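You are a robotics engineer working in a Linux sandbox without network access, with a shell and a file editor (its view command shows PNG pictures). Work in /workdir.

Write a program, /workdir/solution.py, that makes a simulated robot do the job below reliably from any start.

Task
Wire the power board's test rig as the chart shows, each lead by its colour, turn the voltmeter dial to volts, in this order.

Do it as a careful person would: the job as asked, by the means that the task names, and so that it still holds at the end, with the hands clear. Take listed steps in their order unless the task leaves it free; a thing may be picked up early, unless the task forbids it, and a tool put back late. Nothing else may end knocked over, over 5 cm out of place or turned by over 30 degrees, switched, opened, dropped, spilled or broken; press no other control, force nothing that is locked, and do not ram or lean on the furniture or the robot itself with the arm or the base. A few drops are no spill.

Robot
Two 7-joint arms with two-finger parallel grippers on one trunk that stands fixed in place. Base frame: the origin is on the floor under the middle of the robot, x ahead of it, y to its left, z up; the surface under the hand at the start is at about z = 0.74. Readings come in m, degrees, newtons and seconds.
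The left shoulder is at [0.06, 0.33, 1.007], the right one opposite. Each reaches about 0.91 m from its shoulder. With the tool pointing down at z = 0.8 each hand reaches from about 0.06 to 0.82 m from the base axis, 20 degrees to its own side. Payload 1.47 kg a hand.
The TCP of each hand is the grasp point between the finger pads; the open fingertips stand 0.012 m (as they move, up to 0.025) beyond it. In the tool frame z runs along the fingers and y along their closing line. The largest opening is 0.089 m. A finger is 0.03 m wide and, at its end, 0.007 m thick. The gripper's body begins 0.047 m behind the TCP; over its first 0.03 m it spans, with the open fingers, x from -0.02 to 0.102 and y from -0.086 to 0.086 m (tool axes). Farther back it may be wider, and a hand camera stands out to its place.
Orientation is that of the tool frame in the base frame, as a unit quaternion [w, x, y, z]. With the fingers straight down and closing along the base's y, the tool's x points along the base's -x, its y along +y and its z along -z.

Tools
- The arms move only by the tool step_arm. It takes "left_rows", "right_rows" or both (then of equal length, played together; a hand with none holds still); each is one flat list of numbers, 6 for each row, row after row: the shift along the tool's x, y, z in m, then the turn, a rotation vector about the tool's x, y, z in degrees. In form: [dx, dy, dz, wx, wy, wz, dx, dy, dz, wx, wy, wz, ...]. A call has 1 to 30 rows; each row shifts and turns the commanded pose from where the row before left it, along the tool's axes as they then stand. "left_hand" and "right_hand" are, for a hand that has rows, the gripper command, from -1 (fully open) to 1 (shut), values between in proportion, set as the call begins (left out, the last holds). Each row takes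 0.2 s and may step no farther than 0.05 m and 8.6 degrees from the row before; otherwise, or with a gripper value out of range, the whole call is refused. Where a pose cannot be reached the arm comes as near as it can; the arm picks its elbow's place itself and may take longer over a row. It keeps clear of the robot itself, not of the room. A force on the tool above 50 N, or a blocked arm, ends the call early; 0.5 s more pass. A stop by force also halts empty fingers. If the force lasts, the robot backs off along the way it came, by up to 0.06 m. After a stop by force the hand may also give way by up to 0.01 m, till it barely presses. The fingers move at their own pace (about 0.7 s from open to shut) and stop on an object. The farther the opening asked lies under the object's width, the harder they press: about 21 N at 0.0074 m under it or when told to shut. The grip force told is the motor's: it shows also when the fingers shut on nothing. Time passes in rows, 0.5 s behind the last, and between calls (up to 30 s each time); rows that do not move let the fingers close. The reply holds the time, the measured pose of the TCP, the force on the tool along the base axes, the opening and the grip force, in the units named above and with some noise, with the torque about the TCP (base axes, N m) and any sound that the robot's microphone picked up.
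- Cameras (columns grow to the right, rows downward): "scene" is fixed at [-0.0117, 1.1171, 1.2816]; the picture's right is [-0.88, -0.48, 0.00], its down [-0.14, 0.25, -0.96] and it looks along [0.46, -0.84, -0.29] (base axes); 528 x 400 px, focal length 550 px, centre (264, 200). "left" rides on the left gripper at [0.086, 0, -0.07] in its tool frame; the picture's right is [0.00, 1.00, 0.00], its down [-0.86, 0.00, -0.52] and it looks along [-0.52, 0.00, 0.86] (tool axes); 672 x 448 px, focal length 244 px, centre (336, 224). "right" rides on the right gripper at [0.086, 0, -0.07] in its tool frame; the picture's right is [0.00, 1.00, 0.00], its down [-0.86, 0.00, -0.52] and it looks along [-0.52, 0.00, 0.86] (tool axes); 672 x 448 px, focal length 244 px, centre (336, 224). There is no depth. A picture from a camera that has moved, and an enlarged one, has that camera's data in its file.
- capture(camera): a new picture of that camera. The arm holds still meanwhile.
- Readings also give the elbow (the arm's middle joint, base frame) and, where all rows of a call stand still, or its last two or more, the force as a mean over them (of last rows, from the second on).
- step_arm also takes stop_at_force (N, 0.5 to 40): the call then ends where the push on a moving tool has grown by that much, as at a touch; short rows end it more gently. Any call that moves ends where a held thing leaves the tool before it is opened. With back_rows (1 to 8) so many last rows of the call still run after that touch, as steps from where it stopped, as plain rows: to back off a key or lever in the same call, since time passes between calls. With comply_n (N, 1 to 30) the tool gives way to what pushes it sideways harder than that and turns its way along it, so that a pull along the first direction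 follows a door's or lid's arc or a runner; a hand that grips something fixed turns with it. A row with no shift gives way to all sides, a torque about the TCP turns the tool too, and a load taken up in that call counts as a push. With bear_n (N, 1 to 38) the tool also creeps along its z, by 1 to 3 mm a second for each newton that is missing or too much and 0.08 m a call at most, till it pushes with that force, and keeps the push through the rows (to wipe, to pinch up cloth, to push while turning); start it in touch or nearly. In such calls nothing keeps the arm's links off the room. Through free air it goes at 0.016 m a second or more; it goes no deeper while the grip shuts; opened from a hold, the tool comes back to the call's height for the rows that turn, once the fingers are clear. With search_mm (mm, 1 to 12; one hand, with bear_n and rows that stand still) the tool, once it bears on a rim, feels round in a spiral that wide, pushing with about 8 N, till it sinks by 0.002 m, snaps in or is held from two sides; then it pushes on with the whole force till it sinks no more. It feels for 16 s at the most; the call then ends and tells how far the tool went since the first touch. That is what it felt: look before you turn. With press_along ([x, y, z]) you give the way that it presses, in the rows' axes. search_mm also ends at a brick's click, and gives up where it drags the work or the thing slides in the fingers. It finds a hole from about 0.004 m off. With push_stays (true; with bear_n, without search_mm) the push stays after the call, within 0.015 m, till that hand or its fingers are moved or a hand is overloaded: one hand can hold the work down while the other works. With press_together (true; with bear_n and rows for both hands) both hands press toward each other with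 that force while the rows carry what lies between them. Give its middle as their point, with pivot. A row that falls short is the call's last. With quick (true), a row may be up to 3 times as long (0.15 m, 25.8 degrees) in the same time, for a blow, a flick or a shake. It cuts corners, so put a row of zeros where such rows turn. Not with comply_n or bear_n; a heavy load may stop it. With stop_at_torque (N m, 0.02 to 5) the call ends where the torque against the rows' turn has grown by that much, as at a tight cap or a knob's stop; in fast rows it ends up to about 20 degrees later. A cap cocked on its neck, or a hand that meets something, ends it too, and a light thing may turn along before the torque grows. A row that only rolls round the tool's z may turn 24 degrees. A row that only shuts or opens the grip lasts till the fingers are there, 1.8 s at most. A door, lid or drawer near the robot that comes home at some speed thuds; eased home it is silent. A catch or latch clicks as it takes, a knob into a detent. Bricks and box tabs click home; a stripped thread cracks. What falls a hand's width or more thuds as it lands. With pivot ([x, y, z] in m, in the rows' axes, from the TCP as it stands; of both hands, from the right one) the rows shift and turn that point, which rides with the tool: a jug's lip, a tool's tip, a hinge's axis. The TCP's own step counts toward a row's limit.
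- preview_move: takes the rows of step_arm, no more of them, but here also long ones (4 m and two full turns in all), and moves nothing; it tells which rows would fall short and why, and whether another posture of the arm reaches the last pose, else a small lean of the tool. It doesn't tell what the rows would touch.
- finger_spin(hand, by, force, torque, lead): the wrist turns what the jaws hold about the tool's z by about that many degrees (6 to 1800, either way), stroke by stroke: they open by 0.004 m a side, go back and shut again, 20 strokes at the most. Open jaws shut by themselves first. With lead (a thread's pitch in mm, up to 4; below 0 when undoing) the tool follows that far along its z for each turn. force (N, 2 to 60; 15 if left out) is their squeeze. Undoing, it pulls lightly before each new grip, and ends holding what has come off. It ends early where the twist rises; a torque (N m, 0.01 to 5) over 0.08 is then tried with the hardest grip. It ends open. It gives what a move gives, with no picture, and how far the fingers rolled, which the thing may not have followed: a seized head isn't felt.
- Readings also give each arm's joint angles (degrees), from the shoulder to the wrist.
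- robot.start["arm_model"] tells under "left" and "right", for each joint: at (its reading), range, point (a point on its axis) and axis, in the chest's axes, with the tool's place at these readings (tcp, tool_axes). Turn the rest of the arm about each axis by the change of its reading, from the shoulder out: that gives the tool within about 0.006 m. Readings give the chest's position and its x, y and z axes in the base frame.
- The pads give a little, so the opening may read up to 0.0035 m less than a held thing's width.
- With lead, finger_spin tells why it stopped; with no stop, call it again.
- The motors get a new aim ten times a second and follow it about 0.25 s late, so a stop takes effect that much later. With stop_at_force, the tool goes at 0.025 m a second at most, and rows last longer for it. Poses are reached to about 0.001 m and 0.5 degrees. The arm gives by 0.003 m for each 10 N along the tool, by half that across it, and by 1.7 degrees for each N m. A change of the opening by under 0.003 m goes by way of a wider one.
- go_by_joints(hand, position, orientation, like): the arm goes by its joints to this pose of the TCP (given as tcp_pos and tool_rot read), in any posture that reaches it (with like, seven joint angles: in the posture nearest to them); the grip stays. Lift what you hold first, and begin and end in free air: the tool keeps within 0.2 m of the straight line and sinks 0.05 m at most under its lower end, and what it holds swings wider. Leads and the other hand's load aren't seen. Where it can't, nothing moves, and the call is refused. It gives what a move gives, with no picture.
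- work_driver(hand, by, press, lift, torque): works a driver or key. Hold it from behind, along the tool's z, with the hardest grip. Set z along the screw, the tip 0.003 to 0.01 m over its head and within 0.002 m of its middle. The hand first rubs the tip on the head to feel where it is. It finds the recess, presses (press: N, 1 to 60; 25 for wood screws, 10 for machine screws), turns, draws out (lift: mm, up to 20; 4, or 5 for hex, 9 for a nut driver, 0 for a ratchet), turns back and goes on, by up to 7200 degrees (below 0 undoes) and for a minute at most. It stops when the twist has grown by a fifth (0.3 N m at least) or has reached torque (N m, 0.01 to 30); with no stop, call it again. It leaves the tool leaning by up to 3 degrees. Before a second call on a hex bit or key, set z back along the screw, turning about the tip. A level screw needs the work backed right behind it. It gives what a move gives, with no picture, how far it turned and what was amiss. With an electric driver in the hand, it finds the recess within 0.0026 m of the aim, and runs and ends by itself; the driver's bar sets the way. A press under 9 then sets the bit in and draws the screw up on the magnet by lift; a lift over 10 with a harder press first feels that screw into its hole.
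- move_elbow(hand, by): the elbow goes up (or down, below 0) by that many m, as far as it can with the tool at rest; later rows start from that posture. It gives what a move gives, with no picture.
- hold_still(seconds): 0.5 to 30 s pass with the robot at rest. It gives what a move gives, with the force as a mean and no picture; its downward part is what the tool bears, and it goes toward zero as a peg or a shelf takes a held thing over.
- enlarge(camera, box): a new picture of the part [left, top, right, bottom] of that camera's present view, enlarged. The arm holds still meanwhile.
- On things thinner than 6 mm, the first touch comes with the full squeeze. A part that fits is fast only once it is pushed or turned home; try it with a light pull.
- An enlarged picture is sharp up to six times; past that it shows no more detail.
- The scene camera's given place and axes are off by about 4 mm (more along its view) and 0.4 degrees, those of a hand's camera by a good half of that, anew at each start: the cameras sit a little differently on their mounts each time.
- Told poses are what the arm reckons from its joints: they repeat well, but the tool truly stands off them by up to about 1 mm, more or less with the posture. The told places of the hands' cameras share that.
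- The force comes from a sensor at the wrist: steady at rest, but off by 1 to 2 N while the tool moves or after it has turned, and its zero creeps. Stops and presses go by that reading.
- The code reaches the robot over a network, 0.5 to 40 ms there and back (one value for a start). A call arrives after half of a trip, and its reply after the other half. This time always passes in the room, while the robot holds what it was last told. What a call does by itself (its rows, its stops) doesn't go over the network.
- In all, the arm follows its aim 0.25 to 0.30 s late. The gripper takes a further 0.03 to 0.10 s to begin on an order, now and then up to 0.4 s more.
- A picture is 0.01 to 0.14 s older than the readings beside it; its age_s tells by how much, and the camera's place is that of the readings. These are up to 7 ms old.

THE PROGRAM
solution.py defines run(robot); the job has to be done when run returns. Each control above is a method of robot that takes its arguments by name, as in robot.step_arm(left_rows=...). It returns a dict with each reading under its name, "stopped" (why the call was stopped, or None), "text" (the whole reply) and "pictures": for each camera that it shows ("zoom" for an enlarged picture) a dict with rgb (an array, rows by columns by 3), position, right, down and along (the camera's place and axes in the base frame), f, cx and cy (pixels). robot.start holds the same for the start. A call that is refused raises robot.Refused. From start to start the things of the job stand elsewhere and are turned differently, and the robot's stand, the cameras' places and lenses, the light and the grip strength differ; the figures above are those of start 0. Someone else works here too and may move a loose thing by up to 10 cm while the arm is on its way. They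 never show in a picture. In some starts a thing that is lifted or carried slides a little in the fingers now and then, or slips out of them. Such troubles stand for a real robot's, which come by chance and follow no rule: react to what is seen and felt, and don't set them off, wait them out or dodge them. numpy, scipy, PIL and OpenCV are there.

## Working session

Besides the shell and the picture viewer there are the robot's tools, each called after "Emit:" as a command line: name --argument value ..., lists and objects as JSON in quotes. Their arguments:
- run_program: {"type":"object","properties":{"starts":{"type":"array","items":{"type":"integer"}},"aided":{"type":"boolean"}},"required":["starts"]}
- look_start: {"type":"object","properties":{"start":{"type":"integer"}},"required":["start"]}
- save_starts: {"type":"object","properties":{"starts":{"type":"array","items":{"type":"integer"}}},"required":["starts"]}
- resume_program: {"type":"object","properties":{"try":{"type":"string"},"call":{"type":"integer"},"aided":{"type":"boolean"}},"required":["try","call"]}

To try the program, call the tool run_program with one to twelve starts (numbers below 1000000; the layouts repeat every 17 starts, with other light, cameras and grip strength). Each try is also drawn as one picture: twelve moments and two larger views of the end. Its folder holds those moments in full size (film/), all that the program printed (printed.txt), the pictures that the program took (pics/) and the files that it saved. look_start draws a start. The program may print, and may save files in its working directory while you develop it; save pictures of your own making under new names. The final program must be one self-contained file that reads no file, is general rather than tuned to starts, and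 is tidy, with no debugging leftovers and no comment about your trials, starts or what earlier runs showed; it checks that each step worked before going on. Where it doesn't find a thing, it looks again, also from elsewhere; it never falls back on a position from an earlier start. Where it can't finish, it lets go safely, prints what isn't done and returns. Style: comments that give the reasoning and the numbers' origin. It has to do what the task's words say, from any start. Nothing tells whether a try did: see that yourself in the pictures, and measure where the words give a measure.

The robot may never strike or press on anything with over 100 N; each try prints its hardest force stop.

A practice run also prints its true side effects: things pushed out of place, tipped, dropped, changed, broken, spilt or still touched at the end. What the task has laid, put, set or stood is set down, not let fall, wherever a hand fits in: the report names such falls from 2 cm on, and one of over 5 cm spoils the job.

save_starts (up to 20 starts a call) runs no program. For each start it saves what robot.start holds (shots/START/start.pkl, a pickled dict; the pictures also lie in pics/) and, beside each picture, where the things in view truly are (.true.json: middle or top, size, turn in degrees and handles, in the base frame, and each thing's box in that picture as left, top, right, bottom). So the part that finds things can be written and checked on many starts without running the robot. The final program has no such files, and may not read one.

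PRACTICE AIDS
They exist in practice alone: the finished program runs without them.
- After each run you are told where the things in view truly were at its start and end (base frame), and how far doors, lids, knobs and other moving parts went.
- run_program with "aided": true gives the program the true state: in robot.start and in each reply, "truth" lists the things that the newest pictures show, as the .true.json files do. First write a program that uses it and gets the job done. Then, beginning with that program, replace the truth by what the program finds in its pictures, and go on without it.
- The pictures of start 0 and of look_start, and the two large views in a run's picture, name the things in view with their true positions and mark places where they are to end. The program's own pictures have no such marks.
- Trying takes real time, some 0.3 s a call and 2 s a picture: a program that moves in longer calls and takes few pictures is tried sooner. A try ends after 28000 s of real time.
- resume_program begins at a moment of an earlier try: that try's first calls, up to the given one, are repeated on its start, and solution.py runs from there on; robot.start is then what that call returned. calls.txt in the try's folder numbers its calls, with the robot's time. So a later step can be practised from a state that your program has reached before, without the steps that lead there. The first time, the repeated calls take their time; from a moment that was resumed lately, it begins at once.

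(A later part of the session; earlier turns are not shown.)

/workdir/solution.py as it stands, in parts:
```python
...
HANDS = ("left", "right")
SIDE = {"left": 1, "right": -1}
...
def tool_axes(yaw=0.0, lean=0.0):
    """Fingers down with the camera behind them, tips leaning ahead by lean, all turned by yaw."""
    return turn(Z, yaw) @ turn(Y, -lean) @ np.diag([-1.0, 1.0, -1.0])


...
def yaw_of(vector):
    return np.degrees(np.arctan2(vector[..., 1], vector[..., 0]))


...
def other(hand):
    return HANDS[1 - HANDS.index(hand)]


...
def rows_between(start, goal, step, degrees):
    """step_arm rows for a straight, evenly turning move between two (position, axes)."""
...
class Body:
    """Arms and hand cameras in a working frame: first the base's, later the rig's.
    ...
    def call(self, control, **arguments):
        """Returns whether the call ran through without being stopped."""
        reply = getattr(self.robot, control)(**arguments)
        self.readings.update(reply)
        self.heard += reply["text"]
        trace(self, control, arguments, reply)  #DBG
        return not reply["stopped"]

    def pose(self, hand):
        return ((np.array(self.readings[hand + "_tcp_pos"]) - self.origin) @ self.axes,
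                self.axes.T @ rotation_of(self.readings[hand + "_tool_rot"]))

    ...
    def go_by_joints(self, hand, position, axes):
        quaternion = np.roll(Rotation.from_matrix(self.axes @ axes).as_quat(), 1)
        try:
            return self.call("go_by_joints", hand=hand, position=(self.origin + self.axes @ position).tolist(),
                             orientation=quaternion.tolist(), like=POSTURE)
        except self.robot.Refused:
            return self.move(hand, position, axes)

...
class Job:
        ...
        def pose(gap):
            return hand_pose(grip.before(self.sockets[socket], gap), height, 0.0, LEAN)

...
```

Emit:
run_program --starts '[26,27,28,29,30,31,32,33]'

```text
start 26: the program ran to its end; ended at 1204 s after 609 calls; force stops 3, the hardest at 72 N; side effects: none; picture: runs/016_start26/film.png
truly, at the start (base frame, m): red test lead middle [0.479, 0.071, 0.743]; red test plug middle [0.601, 0.117, 0.746], turned 98.0 degrees; red test plug middle [0.609, 0.061, 0.746], turned 98.0 degrees; yellow test lead middle [0.525, 0.277, 0.743]; yellow test plug middle [0.655, 0.282, 0.746], turned 80.0 degrees; yellow test plug middle [0.645, 0.227, 0.746], turned 80.0 degrees; blue test lead middle [0.483, -0.143, 0.743]; blue test plug middle [0.613, -0.158, 0.746], turned 71.0 degrees; blue test plug middle [0.595, -0.211, 0.746], turned 71.0 degrees; green test lead middle [0.519, -0.044, 0.743]; green test plug middle [0.636, 0.014, 0.746], turned 104.0 degrees; green test plug middle [0.65, -0.04, 0.746], turned 104.0 degrees; black test lead middle [0.448, -0.282, 0.743]; black test plug middle [0.579, -0.29, 0.746], turned 74.0 degrees; black test plug middle [0.563, -0.344, 0.746], turned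 74.0 degrees; voltmeter dial middle [0.735, -0.335, 0.848], turned to 0.0 degrees (shut 0.0, open 120.0)
truly, at the end (base frame, m): red test lead middle [0.593, 0.225, 0.776]; red test plug middle [0.683, 0.326, 0.782], turned 90.0 degrees; red test plug middle [0.683, 0.191, 0.782], turned 90.0 degrees; yellow test lead middle [0.607, 0.169, 0.777]; yellow test plug middle [0.683, 0.274, 0.782], turned 90.0 degrees; yellow test plug middle [0.683, 0.017, 0.782], turned -91.0 degrees; blue test lead middle [0.601, 0.11, 0.771]; blue test plug middle [0.683, 0.145, 0.782], turned 90.0 degrees; blue test plug middle [0.683, -0.029, 0.782], turned 90.0 degrees; green test lead middle [0.573, -0.188, 0.762]; green test plug middle [0.683, -0.258, 0.782], turned 90.0 degrees; green test plug middle [0.683, -0.121, 0.782], turned 90.0 degrees; black test lead middle [0.576, -0.237, 0.761]; black test plug middle [0.683, -0.31, 0.782], turned 90.0 degrees; black test plug middle [0.683, -0.167, 0.782], turned 90.0 degrees; voltmeter dial middle [0.735, -0.335, 0.848], turned to 59.7 degrees (shut 0.0, open 120.0)
truly, parts that move: voltmeter dial turns from 0 (shut) to 120 (open) degrees: 0 at the start, 0 to 59.7 on the way, 59.7 at the end
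All five leads are wired as the chart shows, and the dial is at VOLTS.

start 27: the program ran to its end; ended at 903 s after 469 calls; force stops 0; side effects: none; picture: runs/016_start27/film.png
truly, at the start (base frame, m): red test lead middle [0.482, 0.274, 0.743]; red test plug middle [0.613, 0.28, 0.746], turned 80.0 degrees; red test plug middle [0.603, 0.225, 0.746], turned 80.0 degrees; yellow test lead middle [0.39, 0.29, 0.742]; yellow test plug middle [0.482, 0.383, 0.746], turned 122.0 degrees; yellow test plug middle [0.511, 0.335, 0.746], turned 121.0 degrees; blue test lead middle [0.512, 0.035, 0.743]; blue test plug middle [0.644, 0.02, 0.746], turned 71.0 degrees; blue test plug middle [0.621, -0.031, 0.746], turned 77.0 degrees; green test lead middle [0.503, 0.068, 0.745]; green test plug middle [0.615, 0.134, 0.746], turned 113.0 degrees; green test plug middle [0.63, 0.088, 0.746], turned 105.0 degrees; black test lead middle [0.489, -0.268, 0.743]; black test plug middle [0.577, -0.171, 0.746], turned 126.0 degrees; black test plug middle [0.61, -0.217, 0.746], turned 126.0 degrees; voltmeter dial middle [0.735, -0.185, 0.848], turned to 0.0 degrees (shut 0.0, open 120.0)
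truly, at the end (base frame, m): red test lead middle [0.574, 0.4, 0.76]; red test plug middle [0.683, 0.341, 0.782], turned 90.0 degrees; red test plug middle [0.683, 0.476, 0.782], turned 90.0 degrees; yellow test lead middle [0.597, 0.295, 0.766]; yellow test plug middle [0.683, 0.167, 0.782], turned 90.0 degrees; yellow test plug middle [0.683, 0.424, 0.782], turned 90.0 degrees; blue test lead middle [0.563, 0.21, 0.759]; blue test plug middle [0.683, 0.295, 0.782], turned 90.0 degrees; blue test plug middle [0.683, 0.121, 0.782], turned 90.0 degrees; green test lead middle [0.604, 0.006, 0.767]; green test plug middle [0.683, -0.108, 0.782], turned -90.0 degrees; green test plug middle [0.683, 0.029, 0.782], turned -89.0 degrees; black test lead middle [0.561, -0.086, 0.76]; black test plug middle [0.683, -0.017, 0.782], turned 90.0 degrees; black test plug middle [0.683, -0.16, 0.782], turned 90.0 degrees; voltmeter dial middle [0.735, -0.185, 0.848], turned to 59.6 degrees (shut 0.0, open 120.0)
truly, parts that move: voltmeter dial turns from 0 (shut) to 120 (open) degrees: 0 at the start, 0 to 59.6 on the way, 59.6 at the end
All five leads are wired as the chart shows, and the dial is at VOLTS.

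start 28: the program ran to its end; ended at 1161 s after 635 calls; force stops 0; side effects: none; picture: runs/016_start28/film.png
truly, at the start (base frame, m): red test lead middle [0.369, -0.074, 0.743]; red test plug middle [0.468, 0.011, 0.746], turned 118.0 degrees; red test plug middle [0.494, -0.039, 0.746], turned 118.0 degrees; yellow test lead middle [0.413, 0.041, 0.743]; yellow test plug middle [0.527, 0.104, 0.746], turned 106.0 degrees; yellow test plug middle [0.543, 0.05, 0.746], turned 106.0 degrees; blue test lead middle [0.442, -0.217, 0.743]; blue test plug middle [0.566, -0.166, 0.746], turned 105.0 degrees; blue test plug middle [0.565, -0.208, 0.746], turned 108.0 degrees; green test lead middle [0.452, -0.087, 0.743]; green test plug middle [0.575, -0.045, 0.746], turned 97.0 degrees; green test plug middle [0.582, -0.101, 0.746], turned 97.0 degrees; black test lead middle [0.45, -0.296, 0.743]; black test plug middle [0.578, -0.258, 0.746], turned 101.0 degrees; black test plug middle [0.575, -0.318, 0.746], turned 94.0 degrees; voltmeter dial middle [0.685, -0.385, 0.848], turned to 0.0 degrees (shut 0.0, open 120.0)
truly, at the end (base frame, m): red test lead middle [0.484, 0.338, 0.754]; red test plug middle [0.633, 0.276, 0.782], turned 90.0 degrees; red test plug middle [0.505, 0.291, 0.746], turned 69.0 degrees; yellow test lead middle [0.575, 0.31, 0.75]; yellow test plug middle [0.534, 0.206, 0.746], turned -41.0 degrees; yellow test plug middle [0.632, 0.225, 0.782], turned 89.0 degrees; blue test lead middle [0.51, 0.071, 0.754]; blue test plug middle [0.616, 0.142, 0.746], turned 130.0 degrees; blue test plug middle [0.632, 0.095, 0.782], turned 90.0 degrees; green test lead middle [0.606, -0.081, 0.754]; green test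 plug middle [0.633, -0.17, 0.782], turned 89.0 degrees; green test plug middle [0.617, -0.2, 0.746], turned 14.0 degrees; black test lead middle [0.447, -0.29, 0.753]; black test plug middle [0.363, -0.109, 0.746], turned -171.0 degrees; black test plug middle [0.633, -0.36, 0.782], turned 89.0 degrees; voltmeter dial middle [0.685, -0.385, 0.848], turned to 0.0 degrees (shut 0.0, open 120.0)
truly, parts that move: voltmeter dial turns from 0 (shut) to 120 (open) degrees: 0 at the start, 0 to 0 on the way, 0 at the end
Not done: wiring the leads, turning the dial to volts, checking the wiring (not wired: red, yellow, green, blue, black).

start 29: the program ran to its end; ended at 788 s after 394 calls; force stops 0; side effects: none; picture: runs/016_start29/film.png
truly, at the start (base frame, m): red test lead middle [0.522, 0.082, 0.743]; red test plug middle [0.641, 0.136, 0.746], turned 102.0 degrees; red test plug middle [0.652, 0.081, 0.746], turned 102.0 degrees; yellow test lead middle [0.471, 0.256, 0.743]; yellow test plug middle [0.601, 0.257, 0.746], turned 78.0 degrees; yellow test plug middle [0.589, 0.202, 0.746], turned 78.0 degrees; blue test lead middle [0.441, -0.221, 0.743]; blue test plug middle [0.522, -0.11, 0.746], turned 129.0 degrees; blue test plug middle [0.582, -0.213, 0.746], turned 110.0 degrees; green test lead middle [0.532, -0.125, 0.743]; green test plug middle [0.635, -0.045, 0.746], turned 119.0 degrees; green test plug middle [0.659, -0.095, 0.746], turned 118.0 degrees; black test lead middle [0.468, -0.334, 0.743]; black test plug middle [0.591, -0.289, 0.746], turned 98.0 degrees; black test plug middle [0.598, -0.344, 0.746], turned 98.0 degrees; voltmeter dial middle [0.735, -0.335, 0.848], turned to 0.0 degrees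 (shut 0.0, open 120.0)
truly, at the end (base frame, m): red test lead middle [0.585, 0.281, 0.766]; red test plug middle [0.683, 0.326, 0.782], turned 90.0 degrees; red test plug middle [0.683, 0.191, 0.782], turned 90.0 degrees; yellow test lead middle [0.587, 0.173, 0.762]; yellow test plug middle [0.683, 0.274, 0.782], turned 90.0 degrees; yellow test plug middle [0.683, 0.017, 0.782], turned 90.0 degrees; blue test lead middle [0.563, 0.058, 0.761]; blue test plug middle [0.683, 0.145, 0.782], turned 90.0 degrees; blue test plug middle [0.683, -0.029, 0.782], turned 90.0 degrees; green test lead middle [0.574, -0.182, 0.761]; green test plug middle [0.683, -0.258, 0.782], turned 90.0 degrees; green test plug middle [0.683, -0.121, 0.782], turned 90.0 degrees; black test lead middle [0.574, -0.24, 0.762]; black test plug middle [0.683, -0.31, 0.782], turned 90.0 degrees; black test plug middle [0.683, -0.167, 0.782], turned 90.0 degrees; voltmeter dial middle [0.735, -0.335, 0.848], turned to 59.9 degrees (shut 0.0, open 120.0)
truly, parts that move: voltmeter dial turns from 0 (shut) to 120 (open) degrees: 0 at the start, 0 to 59.9 on the way, 59.9 at the end
All five leads are wired as the chart shows, and the dial is at VOLTS.

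start 30: the program ran to its end; ended at 894 s after 455 calls; force stops 0; side effects: none; picture: runs/016_start30/film.png
truly, at the start (base frame, m): red test lead middle [0.521, 0.013, 0.743]; red test plug middle [0.612, 0.107, 0.746], turned 125.0 degrees; red test plug middle [0.642, 0.06, 0.746], turned 123.0 degrees; yellow test lead middle [0.468, 0.186, 0.743]; yellow test plug middle [0.595, 0.218, 0.746], turned 92.0 degrees; yellow test plug middle [0.597, 0.162, 0.746], turned 92.0 degrees; blue test lead middle [0.51, -0.154, 0.743]; blue test plug middle [0.631, -0.169, 0.746], turned 67.0 degrees; blue test plug middle [0.626, -0.231, 0.746], turned 67.0 degrees; green test lead middle [0.487, -0.071, 0.743]; green test plug middle [0.608, -0.023, 0.746], turned 103.0 degrees; green test plug middle [0.618, -0.08, 0.746], turned 100.0 degrees; black test lead middle [0.496, -0.413, 0.743]; black test plug middle [0.627, -0.42, 0.746], turned 75.0 degrees; black test plug middle [0.612, -0.474, 0.746], turned 75.0 degrees; voltmeter dial middle [0.735, -0.385, 0.848], turned to 0.0 degrees (shut 0.0, open 120.0)
truly, at the end (base frame, m): red test lead middle [0.59, 0.153, 0.763]; red test plug middle [0.683, 0.276, 0.782], turned 90.0 degrees; red test plug middle [0.683, 0.141, 0.782], turned 90.0 degrees; yellow test lead middle [0.581, 0.11, 0.76]; yellow test plug middle [0.683, 0.224, 0.782], turned 90.0 degrees; yellow test plug middle [0.683, -0.033, 0.782], turned 90.0 degrees; blue test lead middle [0.578, -0.007, 0.762]; blue test plug middle [0.683, -0.079, 0.782], turned 90.0 degrees; blue test plug middle [0.683, 0.095, 0.782], turned 90.0 degrees; green test lead middle [0.563, -0.229, 0.759]; green test plug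 middle [0.683, -0.171, 0.782], turned 90.0 degrees; green test plug middle [0.683, -0.308, 0.782], turned 90.0 degrees; black test lead middle [0.575, -0.289, 0.761]; black test plug middle [0.683, -0.36, 0.782], turned 90.0 degrees; black test plug middle [0.683, -0.217, 0.782], turned 90.0 degrees; voltmeter dial middle [0.735, -0.385, 0.848], turned to 60.2 degrees (shut 0.0, open 120.0)
truly, parts that move: voltmeter dial turns from 0 (shut) to 120 (open) degrees: 0 at the start, 0 to 60.2 on the way, 60.2 at the end
All five leads are wired as the chart shows, and the dial is at VOLTS.

start 31: the program ran to its end; ended at 685 s after 347 calls; force stops 0; side effects: none; picture: runs/016_start31/film.png
truly, at the start (base frame, m): red test lead middle [0.424, 0.117, 0.743]; red test plug middle [0.554, 0.119, 0.746], turned 78.0 degrees; red test plug middle [0.543, 0.064, 0.746], turned 78.0 degrees; yellow test lead middle [0.367, 0.229, 0.742]; yellow test plug middle [0.493, 0.263, 0.746], turned 93.0 degrees; yellow test plug middle [0.496, 0.207, 0.746], turned 93.0 degrees; blue test lead middle [0.461, -0.167, 0.743]; blue test plug middle [0.588, -0.137, 0.746], turned 91.0 degrees; blue test plug middle [0.589, -0.193, 0.746], turned 91.0 degrees; green test lead middle [0.39, -0.065, 0.743]; green test plug middle [0.516, -0.029, 0.746], turned 94.0 degrees; green test plug middle [0.519, -0.085, 0.746], turned 94.0 degrees; black test lead middle [0.465, -0.411, 0.743]; black test plug middle [0.569, -0.332, 0.746], turned 115.0 degrees; black test plug middle [0.592, -0.383, 0.746], turned 115.0 degrees; voltmeter dial middle [0.685, -0.285, 0.848], turned to 0.0 degrees (shut 0.0, open 120.0)
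truly, at the end (base frame, m): red test lead middle [0.527, 0.306, 0.763]; red test plug middle [0.633, 0.241, 0.782], turned 90.0 degrees; red test plug middle [0.633, 0.376, 0.782], turned 90.0 degrees; yellow test lead middle [0.525, 0.206, 0.766]; yellow test plug middle [0.633, 0.324, 0.782], turned 90.0 degrees; yellow test plug middle [0.633, 0.067, 0.782], turned 90.0 degrees; blue test lead middle [0.533, 0.115, 0.766]; blue test plug middle [0.633, 0.195, 0.782], turned -88.0 degrees; blue test plug middle [0.633, 0.021, 0.782], turned 90.0 degrees; green test lead middle [0.511, -0.138, 0.759]; green test plug middle [0.633, -0.071, 0.782], turned 90.0 degrees; green test plug middle [0.633, -0.208, 0.782], turned 90.0 degrees; black test lead middle [0.544, -0.148, 0.772]; black test plug middle [0.633, -0.117, 0.782], turned 90.0 degrees; black test plug middle [0.633, -0.26, 0.782], turned 90.0 degrees; voltmeter dial middle [0.685, -0.285, 0.848], turned to 60.2 degrees (shut 0.0, open 120.0)
truly, parts that move: voltmeter dial turns from 0 (shut) to 120 (open) degrees: 0 at the start, 0 to 60.2 on the way, 60.2 at the end
All five leads are wired as the chart shows, and the dial is at VOLTS.

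start 32: the program ran to its end; ended at 693 s after 340 calls; force stops 0; side effects: none; picture: runs/016_start32/film.png
truly, at the start (base frame, m): red test lead middle [0.418, 0.03, 0.743]; red test plug middle [0.547, 0.046, 0.746], turned 85.0 degrees; red test plug middle [0.542, -0.01, 0.746], turned 85.0 degrees; yellow test lead middle [0.359, 0.124, 0.743]; yellow test plug middle [0.479, 0.176, 0.746], turned 101.0 degrees; yellow test plug middle [0.49, 0.121, 0.746], turned 101.0 degrees; blue test lead middle [0.342, -0.249, 0.743]; blue test plug middle [0.473, -0.251, 0.746], turned 77.0 degrees; blue test plug middle [0.46, -0.305, 0.746], turned 77.0 degrees; green test lead middle [0.333, -0.168, 0.743]; green test plug middle [0.458, -0.131, 0.746], turned 94.0 degrees; green test plug middle [0.462, -0.187, 0.746], turned 94.0 degrees; black test lead middle [0.346, -0.423, 0.743]; black test plug middle [0.462, -0.365, 0.746], turned 105.0 degrees; black test plug middle [0.476, -0.419, 0.746], turned 105.0 degrees; voltmeter dial middle [0.635, -0.385, 0.848], turned to 0.0 degrees (shut 0.0, open 120.0)
truly, at the end (base frame, m): red test lead middle [0.477, 0.201, 0.761]; red test plug middle [0.583, 0.141, 0.782], turned 90.0 degrees; red test plug middle [0.583, 0.276, 0.782], turned 90.0 degrees; yellow test lead middle [0.476, 0.105, 0.76]; yellow test plug middle [0.583, 0.224, 0.782], turned 90.0 degrees; yellow test plug middle [0.583, -0.033, 0.782], turned 90.0 degrees; blue test lead middle [0.463, 0.009, 0.761]; blue test plug middle [0.583, 0.095, 0.782], turned 90.0 degrees; blue test plug middle [0.583, -0.079, 0.782], turned 90.0 degrees; green test lead middle [0.461, -0.246, 0.76]; green test plug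 middle [0.583, -0.171, 0.782], turned 90.0 degrees; green test plug middle [0.583, -0.308, 0.782], turned 90.0 degrees; black test lead middle [0.461, -0.286, 0.761]; black test plug middle [0.583, -0.217, 0.782], turned 90.0 degrees; black test plug middle [0.583, -0.36, 0.782], turned 90.0 degrees; voltmeter dial middle [0.635, -0.385, 0.848], turned to 60.3 degrees (shut 0.0, open 120.0)
truly, parts that move: voltmeter dial turns from 0 (shut) to 120 (open) degrees: 0 at the start, 0 to 60.3 on the way, 60.3 at the end
All five leads are wired as the chart shows, and the dial is at VOLTS.

start 33: the program ran to its end; ended at 1243 s after 640 calls; force stops 0; side effects: none; picture: runs/016_start33/film.png
truly, at the start (base frame, m): red test lead middle [0.396, 0.169, 0.743]; red test plug middle [0.526, 0.162, 0.746], turned 75.0 degrees; red test plug middle [0.511, 0.108, 0.746], turned 75.0 degrees; yellow test lead middle [0.488, 0.319, 0.743]; yellow test plug middle [0.615, 0.349, 0.746], turned 91.0 degrees; yellow test plug middle [0.616, 0.293, 0.746], turned 91.0 degrees; blue test lead middle [0.507, -0.18, 0.743]; blue test plug middle [0.588, -0.078, 0.746], turned 127.0 degrees; blue test plug middle [0.624, -0.121, 0.746], turned 130.0 degrees; green test lead middle [0.461, 0.1, 0.743]; green test plug middle [0.591, 0.096, 0.746], turned 75.0 degrees; green test plug middle [0.577, 0.042, 0.746], turned 74.0 degrees; black test lead middle [0.454, -0.208, 0.745]; black test plug middle [0.585, -0.225, 0.746], turned 71.0 degrees; black test plug middle [0.564, -0.277, 0.746], turned 75.0 degrees; voltmeter dial middle [0.685, -0.285, 0.848], turned to 0.0 degrees (shut 0.0, open 120.0)
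truly, at the end (base frame, m): red test lead middle [0.543, 0.293, 0.763]; red test plug middle [0.633, 0.376, 0.782], turned 90.0 degrees; red test plug middle [0.633, 0.241, 0.782], turned 90.0 degrees; yellow test lead middle [0.525, 0.197, 0.76]; yellow test plug middle [0.633, 0.324, 0.782], turned 90.0 degrees; yellow test plug middle [0.633, 0.067, 0.782], turned 90.0 degrees; blue test lead middle [0.57, 0.046, 0.775]; blue test plug middle [0.633, 0.021, 0.782], turned 90.0 degrees; blue test plug middle [0.633, 0.195, 0.782], turned 90.0 degrees; green test lead middle [0.529, -0.1, 0.764]; green test plug middle [0.633, -0.071, 0.782], turned 90.0 degrees; green test plug middle [0.633, -0.208, 0.782], turned 90.0 degrees; black test lead middle [0.557, -0.134, 0.768]; black test plug middle [0.633, -0.26, 0.782], turned 90.0 degrees; black test plug middle [0.633, -0.117, 0.782], turned 90.0 degrees; voltmeter dial middle [0.685, -0.285, 0.848], turned to 60.3 degrees (shut 0.0, open 120.0)
truly, parts that move: voltmeter dial turns from 0 (shut) to 120 (open) degrees: 0 at the start, 0 to 60.3 on the way, 60.3 at the end
All five leads are wired as the chart shows, and the dial is at VOLTS.
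```

```bash
cd /workdir; python dev/sum.py '016_start28' | cut -c1-175 | head -48; grep -n "above 50\|over 50\|by force\|blocked" -B4 -A2 runs/016_start26/log.txt | cut -c1-260 | head -40
```

```text
== 016_start28
rig 13 13 
k003 n0 bla11r y4 r0.03 t0.2 [0.3 0.1 0.6] 
k006 n1 gre8r y7 r0.03 t0.1 [-0.6 0.2 0.6] 
k009 n2 yel1l y16 r0.03 t0.1 search [-1.3 -0.6 0.1] 
k012 n3 red0l y37 r0.04 t0.2 [0.1 0.3 1.3] 
k015 n4 blu6r y14 r0.03 t0.1 search search [-0.5 -2.5 0.4] False FAIL not plugged in
k018 n5 [('red', (True, False))] 5 blu3r y-14 r0.03 t0.3 [-0.5 -0.3 1.6] 
k021 n6 [('red', (True, False))] 5 bla9r y9 r0.03 t0.1 [ 0.3 -0.2 0.6] 
k024 n7 [('red', (True, False))] 5 gre10r y-48 r2.04 S:red 19 left [-83. 252.] 86 [-74. 331. -23.] t0.3 t3.6
k027 n7 red2l y-51 r0.84 S:red 13 left [-130. 239.] -40 [-230. 410. -3.] t0.8 t0.3
k030 n7 gre10r y-66 r2.05 S:black 20 right [-168. -185.] 18 [-146. -206. 15.] t0.5 t-0.1
k033 n7 gre10r y-66 r2.05 S:black 20 right [-163. -195.] 11 [-140. -219. 8.] t0.3 t-0.0
k036 n7 gre10r y-66 r2.05 S:black 20 right [-161. -197.] 7 [-139. -172. 6.] t0.3 t-0.2
k039 n7 gre10r y-66 r2.05 S:black 20 right [-155. -187.] 4 [-141. -219. -1.] t0.4 t-0.1
k042 n7 gre10r y-66 r2.05 S:black 20 right [-154. -195.] -5 [-128. -212. -10.] t3.2 FAIL landed on something
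k045 n7 gre10r y-66 r2.05 S:black 21 right [-161. -191.] -4 [-148. -219. -1.] t0.4 t-0.1
k048 n7 gre10r y-67 r2.05 S:black 21 right [-163. -198.] -2 [-143. -224. -11.] t0.4 t-0.1
k051 n7 gre10r y-67 r2.05 S:black 21 right [-163. -196.] -6 [-141. -218. 2.] t0.3 t-0.2
k054 n7 gre10r y-67 r2.05 S:black 21 right [-162. -198.] -5 [-170. -168. -2.] t0.4 t-0.0 heard: pop
k057 n6 gre10r y-66 r2.05 S:blue 30 left [-163. 100.] -16 [-133. 97. -13.] t-0.2 t-0.1
k060 n6 gre10r y-66 r2.05 S:blue 29 left [-171. 103.] -2 [-134. 96. -2.] t0.3 t-0.4
k063 n6 gre10r y-66 r2.05 S:blue 29 right [-169. 100.] -2 [-161. 70. -3.] t0.2 t-0.1
k066 n6 gre10r y-66 r2.05 S:blue 29 left [-176. 87.] 3 [-143. 73. -1.] t3.3 FAIL landed on something
k069 n6 gre10r y-66 r2.05 FAIL nothing frees it
k070 n6 gre10r y-66 r2.59 S:blue 25 right [-187. 63.] -23 [-160. 85. -20.] t0.1 t-0.2
k073 n5 gre10r y-76 r2.32 FAIL nothing frees it
k074 n5 gre10r y-76 r2.83 FAIL nothing frees it
k075 n5 gre10r y-76 r3.3 FAIL nothing frees it
k076 n5 gre10r y-76 r3.71 FAIL nothing frees it
k077 n5 gre10r y-76 r4.08 FAIL nothing frees it
k078 n5 gre10r y-76 r4.42 FAIL nothing frees it
k079 n5 gre10r y-76 r4.72 FAIL nothing frees it
k080 n5 gre10r y-76 r5.0 FAIL nothing frees it
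k081 n5 gre10r y-76 r5.24 FAIL nothing frees it
k082 n5 gre10r y-76 r5.46 FAIL nothing frees it
k083 n5 gre10r y-76 r5.66 FAIL nothing frees it
k084 n5 gre10r y-76 r5.84 FAIL nothing frees it
k085 n5 gre10r y-76 r6.0 FAIL nothing frees it
k086 n5 gre10r y-76 r6.15 FAIL nothing frees it
k087 n5 gre10r y-76 r6.28 FAIL nothing frees it
k088 n5 gre10r y-76 r6.39 FAIL nothing frees it
k089 n5 gre10r y-76 r6.5 FAIL nothing frees it
k090 n5 gre10r y-76 r6.59 FAIL nothing frees it
k091 n5 gre10r y-76 r6.68 FAIL nothing frees it
k092 n5 gre10r y-76 r6.76 FAIL nothing frees it
k093 n5 gre10r y-76 r6.83 FAIL nothing frees it
k094 n5 gre10r y-76 r6.89 FAIL nothing frees it
```

```bash
cd /workdir && export OMP_NUM_THREADS=1 && python dev/seq.py 016_start28 15 30 0.7; grep -n "stopped" runs/016_start26/log.txt | grep -v "changed by as much" | cut -c1-260 | head; awk '/keep k015/,/keep k018/' runs/016_start28/log.txt | cut -c1-250 | tail -22; grep "shifts\|plan" runs/016_start28/log.txt | sed -n 8,14p
```

```text
95:  168.2 l [-27.4 208.3  63.5] yaw -0 F[0.5, 0.1, -1.6] o11.5 j[  17   38   -5    4 -170] the left tool went since the first touch: [0.0038, 0.0004, 0.0046] heard: snap stopped in row 2 : it sank and bears again, or is held from two sides; the commanded pose
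207:  385.5 r [ -27.3 -240.5   62.9] yaw 0 F[-0.1, 0.0, -0.2] o11.5 j[   1   35    7   -4 -171] the right tool went since the first touch: [0.0047, -0.0008, 0.004] heard: snap stopped in row 2 : it sank and bears again, or is held from two sides; the commanded
482:  762.5 l [-158.1  160.2  162.8] yaw -30 F[18.9, -3.8, -7.1] o34.5 j[ -40   22   67  -26 -169] stopped in row 4 : passed its limit at 60 N ; the commanded pose is now the measured one
483:  764.1 l [-147.6  166.3  183.7] yaw -24 F[16.4, -7.0, -14.5] o30.5 j[ -42   19   68  -24 -166] stopped in row 3 : passed its limit at 59 N ; the commanded pose is now the measured one
484:  764.1 r [-344.9 -410.9  362. ] yaw 0 F[0.7, 0.9, 0.4] o32.5 j[  51  -53  -40  -31 -162] stopped in row 3 : passed its limit at 59 N ; the commanded pose is now the measured one
566:  889.1 l [-194.2  114.9  180.9] yaw -16 F[-1.1, 0.4, 1.5] o30.0 j[  19    5   10   -4 -165] stopped in row 4 : passed its limit at 72 N ; the commanded pose is now the measured one
  252.6 r [-63.9 -11.2  71.6] yaw 0 F[-0.2, -0.2, -0.3] o12.0 j[  17   29   11  -13 -145] 
  254.4 r [-51.1 -10.7  63.3] yaw 0 F[-0.3, -0.2, -0.3] o12.0 j[  16   31   11  -12 -146] 
  255.5 r [-50.9 -11.8  62.2] yaw -0 F[-0.2, 0.0, -0.4] o12.0 j[  16   32   11  -13 -145] 
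  257.7 r [-36.9 -11.   62.5] yaw -0 F[-4.1, -1.1, 1.4] o12.0 j[  16   34   11  -13 -146] 
  261.5 r [-30.7 -11.3  59. ] yaw 0 F[0.8, 0.6, -0.4] o11.7 j[  16   36   11  -12 -147] stopped in row 16 : changed by as much as was asked; the commanded pose now lies on the row's line, as far along as the tool got
  278.6 r [-29.3 -10.4  63.3] yaw 0 F[-4.6, 0.3, -13.4] o11.7 j[  16   37   12  -14 -146] the right tool went since the first touch: [0.0015, 0.0006, 0.0041]
  295.4 r [-28.5  -8.7  62. ] yaw 0 F[-11.5, -4.5, -5.3] o11.7 j[  19   38   10  -19 -141] the right tool went since the first touch: [0.0008, 0.002, -0.0014]
  depth [-0.5 -2.5  0.4] False
  FAIL not plugged in
  297.4 r [-32.   -8.6  64.6] yaw 0 F[-5.9, -2.4, -0.6] o12.0 j[  18   36   10  -20 -140] stopped in row 7 : changed by as much as was asked; the commanded pose now lies on the row's line, as far along as the tool got
  298.3 r [-32.1  -9.2  64.6] yaw 1 F[-3.1, -1.9, -3.3] o11.7 j[  18   35   11  -20 -141] stopped in row 2 : changed by as much as was asked; the commanded pose now lies on the row's line, as far along as the tool got
  299.3 r [-32.2  -9.4  63.4] yaw 0 F[-1.2, -0.2, -4.1] o11.7 j[  17   35   11  -19 -141] stopped in row 2 : changed by as much as was asked; the commanded pose now lies on the row's line, as far along as the tool got
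  300.3 r [-31.8  -9.4  64.9] yaw 0 F[0.0, 0.2, -0.1] o19.5 j[  17   35   12  -19 -141] 
keep k017_wire
  301.5 r [-38.4  -9.1  80.1] yaw 0 F[0.2, 0.0, -0.1] o19.5 j[  16   33   12  -18 -142] 
  303.8 r [-50.   -9.2 120.4] yaw 0 F[0.0, -0.1, -0.1] o31.7 j[  16   27   14  -17 -142] 
  305.1 r [-64.8  -9.1 209.9] yaw 1 F[-0.2, -0.2, 0.2] o31.7 j[  15   19   16  -14 -144] 
  307.8 l [-170.2  300.3  389.8] yaw -0 F[0.4, -0.5, 0.0] o31.7 j[  71  -15  -49  -11 -157] 
  307.8 r [-168.6 -300.3  390.6] yaw -0 F[-0.2, -0.2, 0.0] o31.7 j[  48  -16  -45  -11 -175] 
  309.1 l [-170.4  299.9  389.8] yaw -0 F[0.3, -0.3, 0.1] o31.7 j[  47  -11  -30   -5 -162] 
  309.9 r [-170.3 -300.   390.2] yaw -0 F[-0.4, -0.2, 0.1] o31.7 j[  48  -16  -44  -11 -175] 
keep k018_survey
  plan [('green', 10, 2.04, 2.63), ('yellow', 5, 1.05, 3.35), ('red', 2, 5.05, 3.82)]
  shifts [('red', 19, 'l', 0.05, -0.96), ('blue', 30, 'l', 0.03, 0.05), ('blue', 30, 'r', 0.03, 0.05), ('blue', 38, 'r', 0.05, 0.06), ('blue', 38, 'l', 0.05, 0.06)]
  plan [('red', 2, 0.84, 2.95), ('green', 10, 2.05, 2.95), ('yellow', 5, 1.06, 3.08)]
  shifts [('red', 13, 'l', 0.04, -1.04), ('red', 7, 'r', 0.05, -0.8), ('red', 13, 'r', 0.05, -0.8), ('red', 7, 'l', 0.06, -0.8), ('blue', 23, 'l', 0.03, 0.02)]
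  plan [('green', 10, 2.05, 1.78), ('yellow', 5, 1.12, 1.84), ('red', 2, 0.03, 1.92)]
  shifts [('black', 20, 'r', 0.03, 0.04), ('black', 14, 'r', 0.03, 0.05), ('black', 26, 'r', 0.05, 0.07)]
  plan [('green', 10, 2.05, 1.78), ('yellow', 5, 1.13, 1.84), ('red', 2, 0.03, 1.92)]
```

View /tmp/a.png

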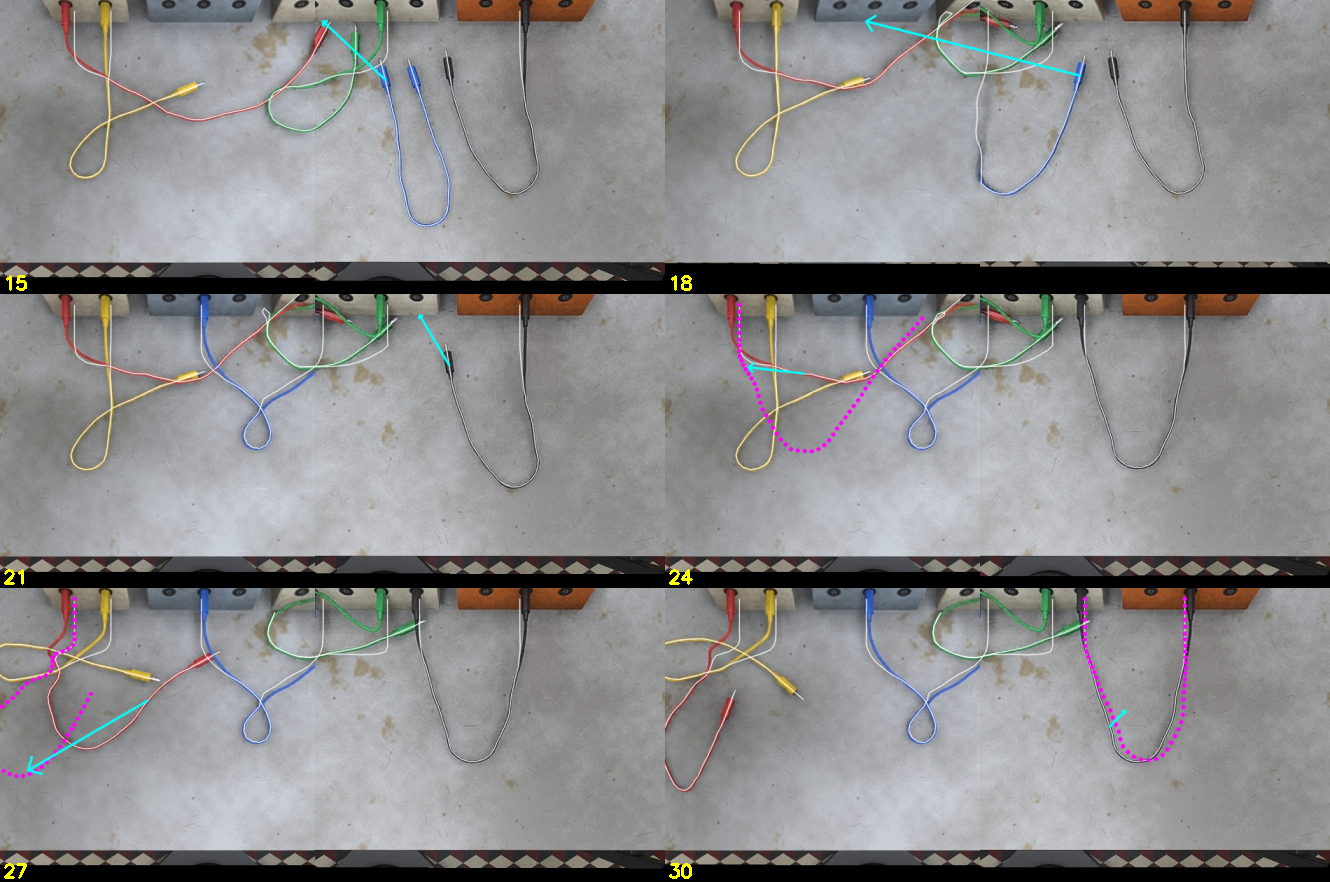

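```bash
cd /workdir && sed -n '474,490p;560,570p' runs/016_start26/log.txt | cut -c1-200; python dev/sum.py '016_start26' | cut -c1-175 | sed -n 9,40p
```

```text
  751.6 l [-156.6  155.7   47.8] yaw -32 F[0.1, 0.3, -0.2] o3.2 j[ -25   35   50  -37 -165] 
  753.4 l [-156.1  155.4   31.4] yaw -32 F[0.3, 0.1, -0.2] o3.2 j[ -23   37   47  -39 -164] 
  755.8 l [-155.5  155.1   25.4] yaw -32 F[-0.2, 0.1, 0.5] o3.2 j[ -22   37   47  -40 -163] stopped in row 9 : changed by as much as was asked; the commanded pose now lies on the row's line, as far al
  touch 0.0
  756.7 l [-155.5  155.2   25.4] yaw -32 F[-0.1, 0.0, 0.0] o20.0 j[ -22   37   47  -40 -163] 
keep k050_shift
  757.9 l [-162.1  155.6   40.5] yaw -32 F[0.3, 0.1, 0.0] o20.0 j[ -24   35   49  -38 -164] 
  760.2 l [-171.8  155.6   81.8] yaw -32 F[5.4, -1.8, -1.0] o32.0 j[ -29   28   55  -32 -167] 
  762.5 l [-158.1  160.2  162.8] yaw -30 F[18.9, -3.8, -7.1] o34.5 j[ -40   22   67  -26 -169] stopped in row 4 : passed its limit at 60 N ; the commanded pose is now the measured one
  764.1 l [-147.6  166.3  183.7] yaw -24 F[16.4, -7.0, -14.5] o30.5 j[ -42   19   68  -24 -166] stopped in row 3 : passed its limit at 59 N ; the commanded pose is now the measured one
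  764.1 r [-344.9 -410.9  362. ] yaw 0 F[0.7, 0.9, 0.4] o32.5 j[  51  -53  -40  -31 -162] stopped in row 3 : passed its limit at 59 N ; the commanded pose is now the measured one
  766.8 l [-190.3  210.6  390.4] yaw -0 F[-0.2, 0.1, 0.3] o30.7 j[  30   -2  -12    0 -163] heard: pop
  768.5 r [-189.7 -209.5  390.7] yaw -0 F[1.1, 0.9, 0.6] o32.5 j[  47   -4  -33   -2 -165] 
keep k051_survey
SURVEY {'red': [2], 'yellow': [1], 'green': [8, 10], 'blue': [3, 6], 'black': [9, 11]} [] 5
  plan [('yellow', 5, 0.07, 0.65), ('red', 0, 0.04, 0.76)]
WIRE yellow 5 left [-0.313  0.27 ] 170 0.07
  883.3 l [-183.1  110.2   25. ] yaw -18 F[-0.2, -0.3, 0.5] o3.2 j[  21   26    7   -5 -167] stopped in row 10 : changed by as much as was asked; the commanded pose now lies on the row's line, as far 
  touch -0.4
  884.2 l [-183.1  110.1   25.3] yaw -18 F[-0.2, -0.5, 0.8] o20.0 j[  21   26    7   -5 -167] 
keep k059_shift
  885.5 l [-189.5  110.5   40.8] yaw -18 F[0.7, 0.0, -0.3] o20.5 j[  21   23    7   -4 -167] 
  887.7 l [-200.3  110.2   81.4] yaw -18 F[3.1, -0.4, -0.4] o32.0 j[  20   16    8   -4 -167] 
  889.1 l [-194.2  114.9  180.9] yaw -16 F[-1.1, 0.4, 1.5] o30.0 j[  19    5   10   -4 -165] stopped in row 4 : passed its limit at 72 N ; the commanded pose is now the measured one
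  891.4 l [-185.5  212.2  385.8] yaw -0 F[-0.3, -0.1, 0.3] o30.0 j[  12    0    4    1 -164] 
  891.4 r [-189.6 -208.5  389.4] yaw 0 F[0.8, 0.8, 0.1] o32.5 j[  73   -6  -56   -5 -163] 
  892.8 l [-189.9  210.   390. ] yaw -0 F[-0.1, 0.0, 0.0] o30.0 j[  13   -1    4    0 -163] 
  894.1 r [-189.7 -210.1  390.1] yaw 0 F[0.7, 0.6, 0.5] o32.5 j[  48   -4  -34   -2 -165] 
k021 n6 gre10r y0 r0.03 t-0.6 search [-1.7 0.9 -0.7] 
k024 n7 yel5l y2 r0.03 t-0.2 [-0.3 1. 0.5] 
k027 n8 blu6r y-69 r0.05 t-0.4 [ 1. -0.6 0.2] 
k030 n9 red0l y-41 r1.04 S:blue 23 left [-193. 109.] 29 [-165. 97. 20.] t0.0 t-0.7
k033 n9 red0l y-40 r1.04 S:yellow 20 left [-147. 217.] 43 [-119. 230. 39.] t-0.3 t-0.6
k036 n9 red0l y-40 r1.04 S:blue 22 left [-176. 100.] 19 [-147. 80. 19.] t0.1 t-0.8
k039 n9 red0l y-40 r1.04 S:blue 22 left [-171. 92.] 10 [-138. 85. 16.] t-0.2 t-0.8
k042 n9 red0l y-40 r1.04 S:red 24 right [-208. 181.] 52 [-240. 191. -52.] t-0.1 t-0.2 FAIL shift cut short
k045 n9 red0l y-35 r1.04 S:blue 22 left [-168. 93.] 3 [-176. 123. 12.] t-0.1 t-0.7
k048 n9 red0l y-35 r1.04 S:red 14 left [-119. 169.] -31 [-156. 156. -31.] t0.0 t0.0 heard: pop
k051 n8 yel5l y170 r0.07 t-0.3 [-0.3 0.8 0.3] 
k054 n9 red0l y-43 r1.04 S:red 12 left [-117. 166.] -35 [-216. 235. -24.] t3.2 FAIL landed on something
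k057 n9 red0l y-42 r1.04 S:blue 24 left [-185. 79.] 14 [-194. 108. -7.] t0.1 t-0.4
k060 n9 red0l y-42 r1.04 S:blue 23 left [-185. 98.] -7 [-177. 134. -3.] t3.2 FAIL landed on something
k063 n9 red0l y-42 r1.04 S:blue 17 left [-129. 109.] 24 [-130. 146. 31.] t0.0 t2.7
k066 n9 red0l y-40 r0.04 t-0.2 [-0.7 0.2 1.1] 
k069 n10 p0 0.1 p1 1.7 p2 0.8 p3 2.6 p5 0.2 p6 1.7 p8 0.3 p9 -0.2 p10 0.7 p11 -0.8
k070 n10
DIAL [ 0.0413 -0.3168  0.8604] 149.9 90.5
DIAL [ 0.0416 -0.3165  0.8604] 90.4 91.5
k073 n10
All five leads are wired as the chart shows, and the dial is at VOLTS.
```

```bash
cd /workdir && export OMP_NUM_THREADS=1 && python dev/seq.py 016_start26 24 66 0.5; grep -h -o "stopped in row [0-9]* : [a-z ]*" runs/01[026]*/log.txt | sed 's/row [0-9]*//' | sort | uniq -c; grep -h -o "heard: [a-z]*" runs/01[026]*/log.txt | sort | uniq -c; python dev/sum.py '016_start2[79]' '016_start3*' | grep -v "n[0-9] [a-z0-9]* y-\?[0-9]* r0.[0-9]* t[-0-9.]* \(search \)*\[[-0-9. ]*\] $" | grep -v "DIAL\|^rig\|n10\|^All\|^$" | cut -c1-150
```

```text
    779 stopped in  : changed by as much as was asked
     49 stopped in  : it sank and bears again
      4 stopped in  : passed its limit at 
     17 heard: click
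      3 heard: pop
    187 heard: snap
      1 heard: thud
== 016_start27
k021 n6 yel1l y46 r1.04 S:yellow 10 left [-203. 182.] 83 [-228. 234. 102.] t0.6 FAIL empty or too much
k024 n6 blu6l y-70 r1.13 S:blue 17 right [-150. -30.] -60 [-241. -1. -85.] t-1.0 t-1.5
k030 n7 blu6l y-5 r0.85 S:blue 7 left [-175. -67.] -22 [-213. -69. -24.] t0.7 t0.2
k033 n7 yel1l y95 r1.05 S:yellow 11 left [-171. 175.] 92 [-213. 208. 124.] t0.7 t-0.0
k039 n8 blu6l y-85 r1.05 S:blue 3.6 right [-156. -129.] -85 [-180. -2. -7.] t-0.8 t-0.8
== 016_start29
k016 n4 gre10r y18 r0.1 FAIL not there or not free
k031 n8 gre8r y39 r1.1 S:green 10 right [ -80. -156.] 39 [-138. -176. -6.] t-0.0 t-0.3
== 016_start30
k018 n5 blu6r y-23 r0.06 t4.7 FAIL landed on something
k021 n5 [('green', (True, False))] 5 gre8r y54 r3.16 S:green 13 left [-77. 88.] 82 [-134. -40. 72.] t0.2 t-0.1
k027 n6 gre8r y72 r1.05 S:green 3.6 left [-100. 74.] 72 [-139. 38. 41.] t0.1 t0.5
k033 n7 blu3l y-28 r1.05 S:blue 3.6 right [ -94. -170.] -28 [-160. -75. 25.] t-0.2 t-0.5
k042 n9 gre8r y58 r1.05 S:green 12 left [-161. 12.] 65 [-246. -83. 32.] t0.4 t-0.5
== 016_start31
== 016_start32
== 016_start33
k024 n7 red2l y-78 r1.05 S:red 3.6 left [-138. 30.] 102 [-157. 63. 161.] t0.3 t0.2
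k027 n7 red2l y-75 r1.05 S:red 3.6 right [-164. 63.] -75 [-132. 78. -14.] t0.1 t3.4
k030 n7 red2l y-46 r1.04 S:red 18 left [-211. 202.] 111 [-230. 255. 187.] t0.5 t-0.1
k033 n7 red2l y-83 r1.05 S:red 9 left [-197. 203.] 99 [-128. 207. 164.] t3.9 FAIL landed on something
k036 n7 red2l y-83 r2.05 S:red 11 left [-200. 222.] 101 [-168. 200. 159.] t0.3 t3.7
k039 n7 red2l y-89 r1.05 S:red 3.6 left [-148. 135.] 91 [-124. 214. 166.] t3.6 FAIL landed on something
k042 n7 red2l y-88 r1.59 S:red 14 left [-183. 229.] 131 [-209. 151. 148.] t0.2 t0.0
k045 n7 blu3l y20 r1.1 S:blue 8 left [ -68. -172.] 23 [-111. -146. -24.] t0.3 t0.3
k051 n8 bla9r y-84 r1.03 S:black 11 left [-138. -118.] 83 [ -94. -179. 47.] t0.4 t0.0
k054 n8 bla9r y-126 r0.29 FAIL not there or not free
k057 n8 red2l y216 r1.08 S:red 3.6 left [-278. 144.] 36 [-303. 99. -44.] t0.5 t0.4
k060 n8 red2l y221 r1.08 S:red 3.6 left [-295. 89.] 41 [-263. 84. -29.] t0.4 t0.4
k063 n8 bla9r y-127 r0.42 FAIL not there or not free
k066 n8 red2l y225 r1.09 S:red 9 left [-233. 121.] 78 [-244. 151. 6.] t0.5 t-0.2
k072 n9 bla9r y-127 r0.32 FAIL not there or not free
k075 n9 bla9r y-126 r0.84 S:black 15 left [ -84. -124.] 88 [-142. -170. 96.] t0.5 t-0.1
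```

View /tmp/a.png

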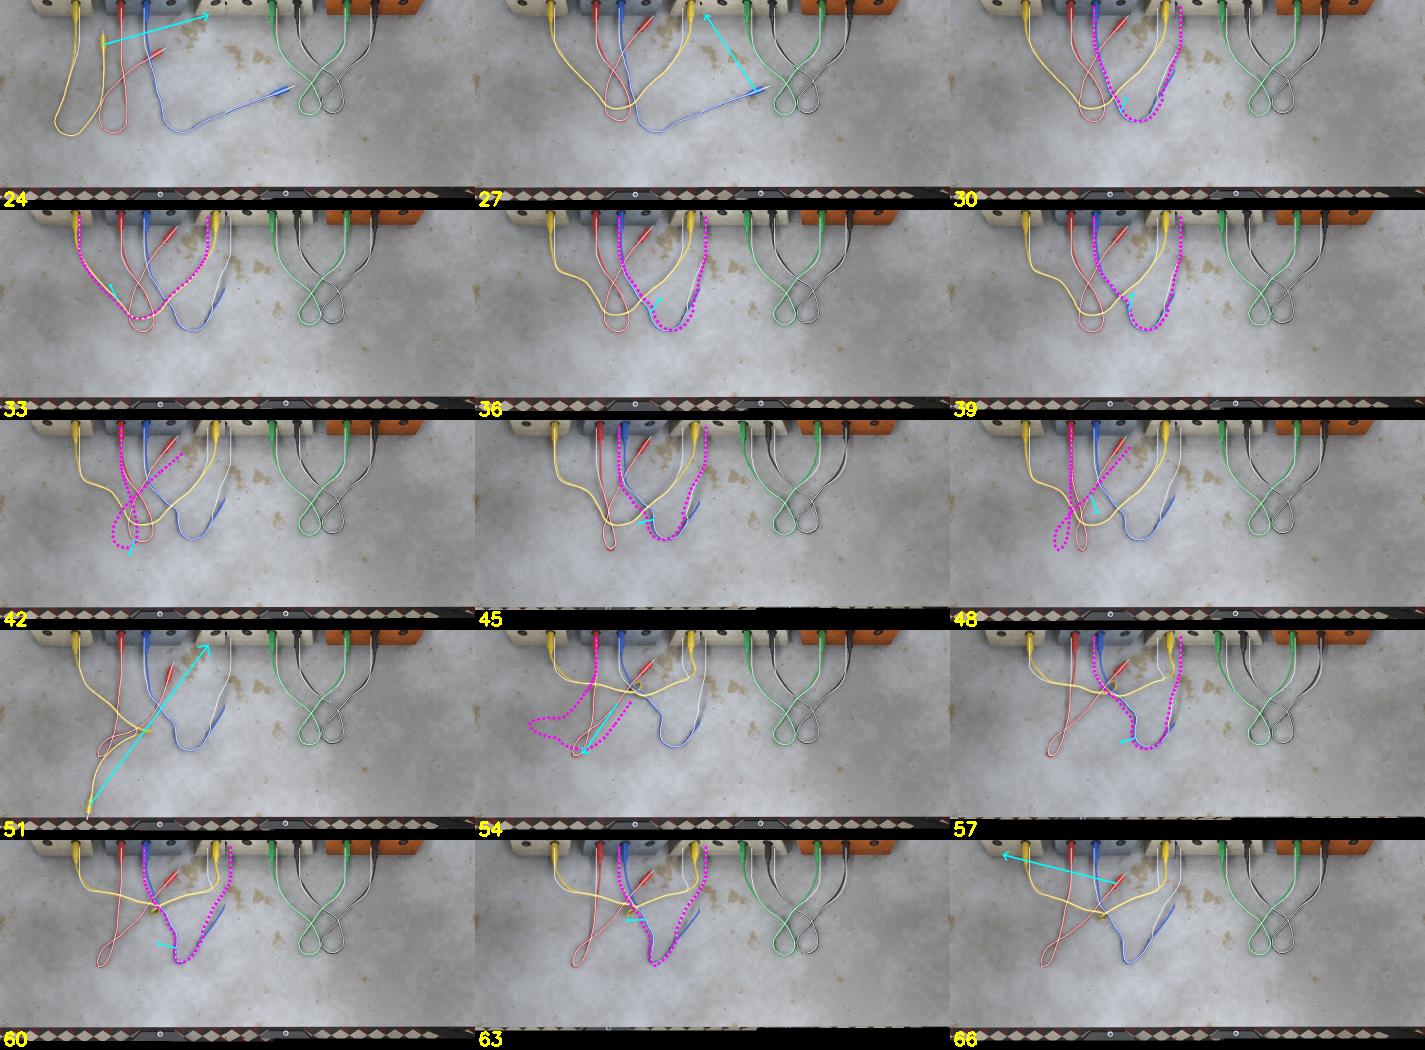

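```bash
cd /workdir && cp -r src old/src_016 && cat src/*.py > solution.py && cat >> solution.py <<'E'

def run(robot):
    b = Body(robot)
    def j(h): return np.round(b.readings[h+"_joint angles"]).astype(int), np.round(b.pose(h)[0],4), round(yaw_of(-b.pose(h)[1][:,0]),1)
    def rows(h, poses):
        ps=[b.pose(h)]+poses; return np.ravel(sum((rows_between(a,c,np.inf,np.inf) for a,c in zip(ps,ps[1:])),[])).tolist()
    def go(h, poses):
        ps=[b.pose(h)]+poses; r=sum((rows_between(a,c,.03,8) for a,c in zip(ps,ps[1:])),[])+[[0]*6]*2
        for i in range(0,len(r),30): b.call("step_arm", **{h+"_rows": np.ravel(r[i:i+30]).tolist()})
    for h in HANDS:
        s = SIDE[h]
        b.go_by_joints(other(h), np.array([0.33, -s*0.45, 1.1]), tool_axes())
        b.go_by_joints(h, np.array([0.42, s*0.2, 1.0]), tool_axes())
        go(h, [(np.array([0.42, s*0.2, 0.92]), tool_axes(s*y)) for y in (90,180,270,290)]); print(h, *j(h))
        for x in (0.53, 0.67):
            out=[]
            for y in np.arange(0.4,-0.11,-0.05):
                t=robot.preview_move(**{h+"_rows": rows(h,[(np.array([x-.09,s*y,.83]),tool_axes(s*360,6)),(np.array([x,s*y,.8]),tool_axes(s*360,6))])})["text"]
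                out.append(f"{y:.2f}({np.degrees(np.arctan2(y-.33,x-.06)):.0f}):"+("X" if "fall short" in t else "ok"))
            print(x,*out)
        for y in (0.35,0.25,0.15,0.1,0.05,0.0):
            go(h, [(np.array([0.5, s*y, 0.9]), tool_axes(s*360,6))]); print(" ",y, *j(h), np.round(b.readings[h+"_elbow"],2))
        go(h, [(np.array([0.42, s*0.2, 1.0]), tool_axes(s*y)) for y in (270,180,90,0)]); print(h, *j(h))
        out=[]
        for y in np.arange(0.35,-0.11,-0.15):
            for yaw in (-10,-20,-30,-40,-50,-60):
                a=np.degrees(np.arctan2(y-.33,.44))+yaw
                t=robot.preview_move(**{h+"_rows": rows(h,[(np.array([.5,s*y,.9]),tool_axes(s*a,6)),(np.array([.5,s*y,.77]),tool_axes(s*a,6))])})["text"]
                out.append(f"{y:.2f}/{yaw}:"+("X" if "fall short" in t else "ok"))
        print(*out)
E
```

```text
(no output)
```

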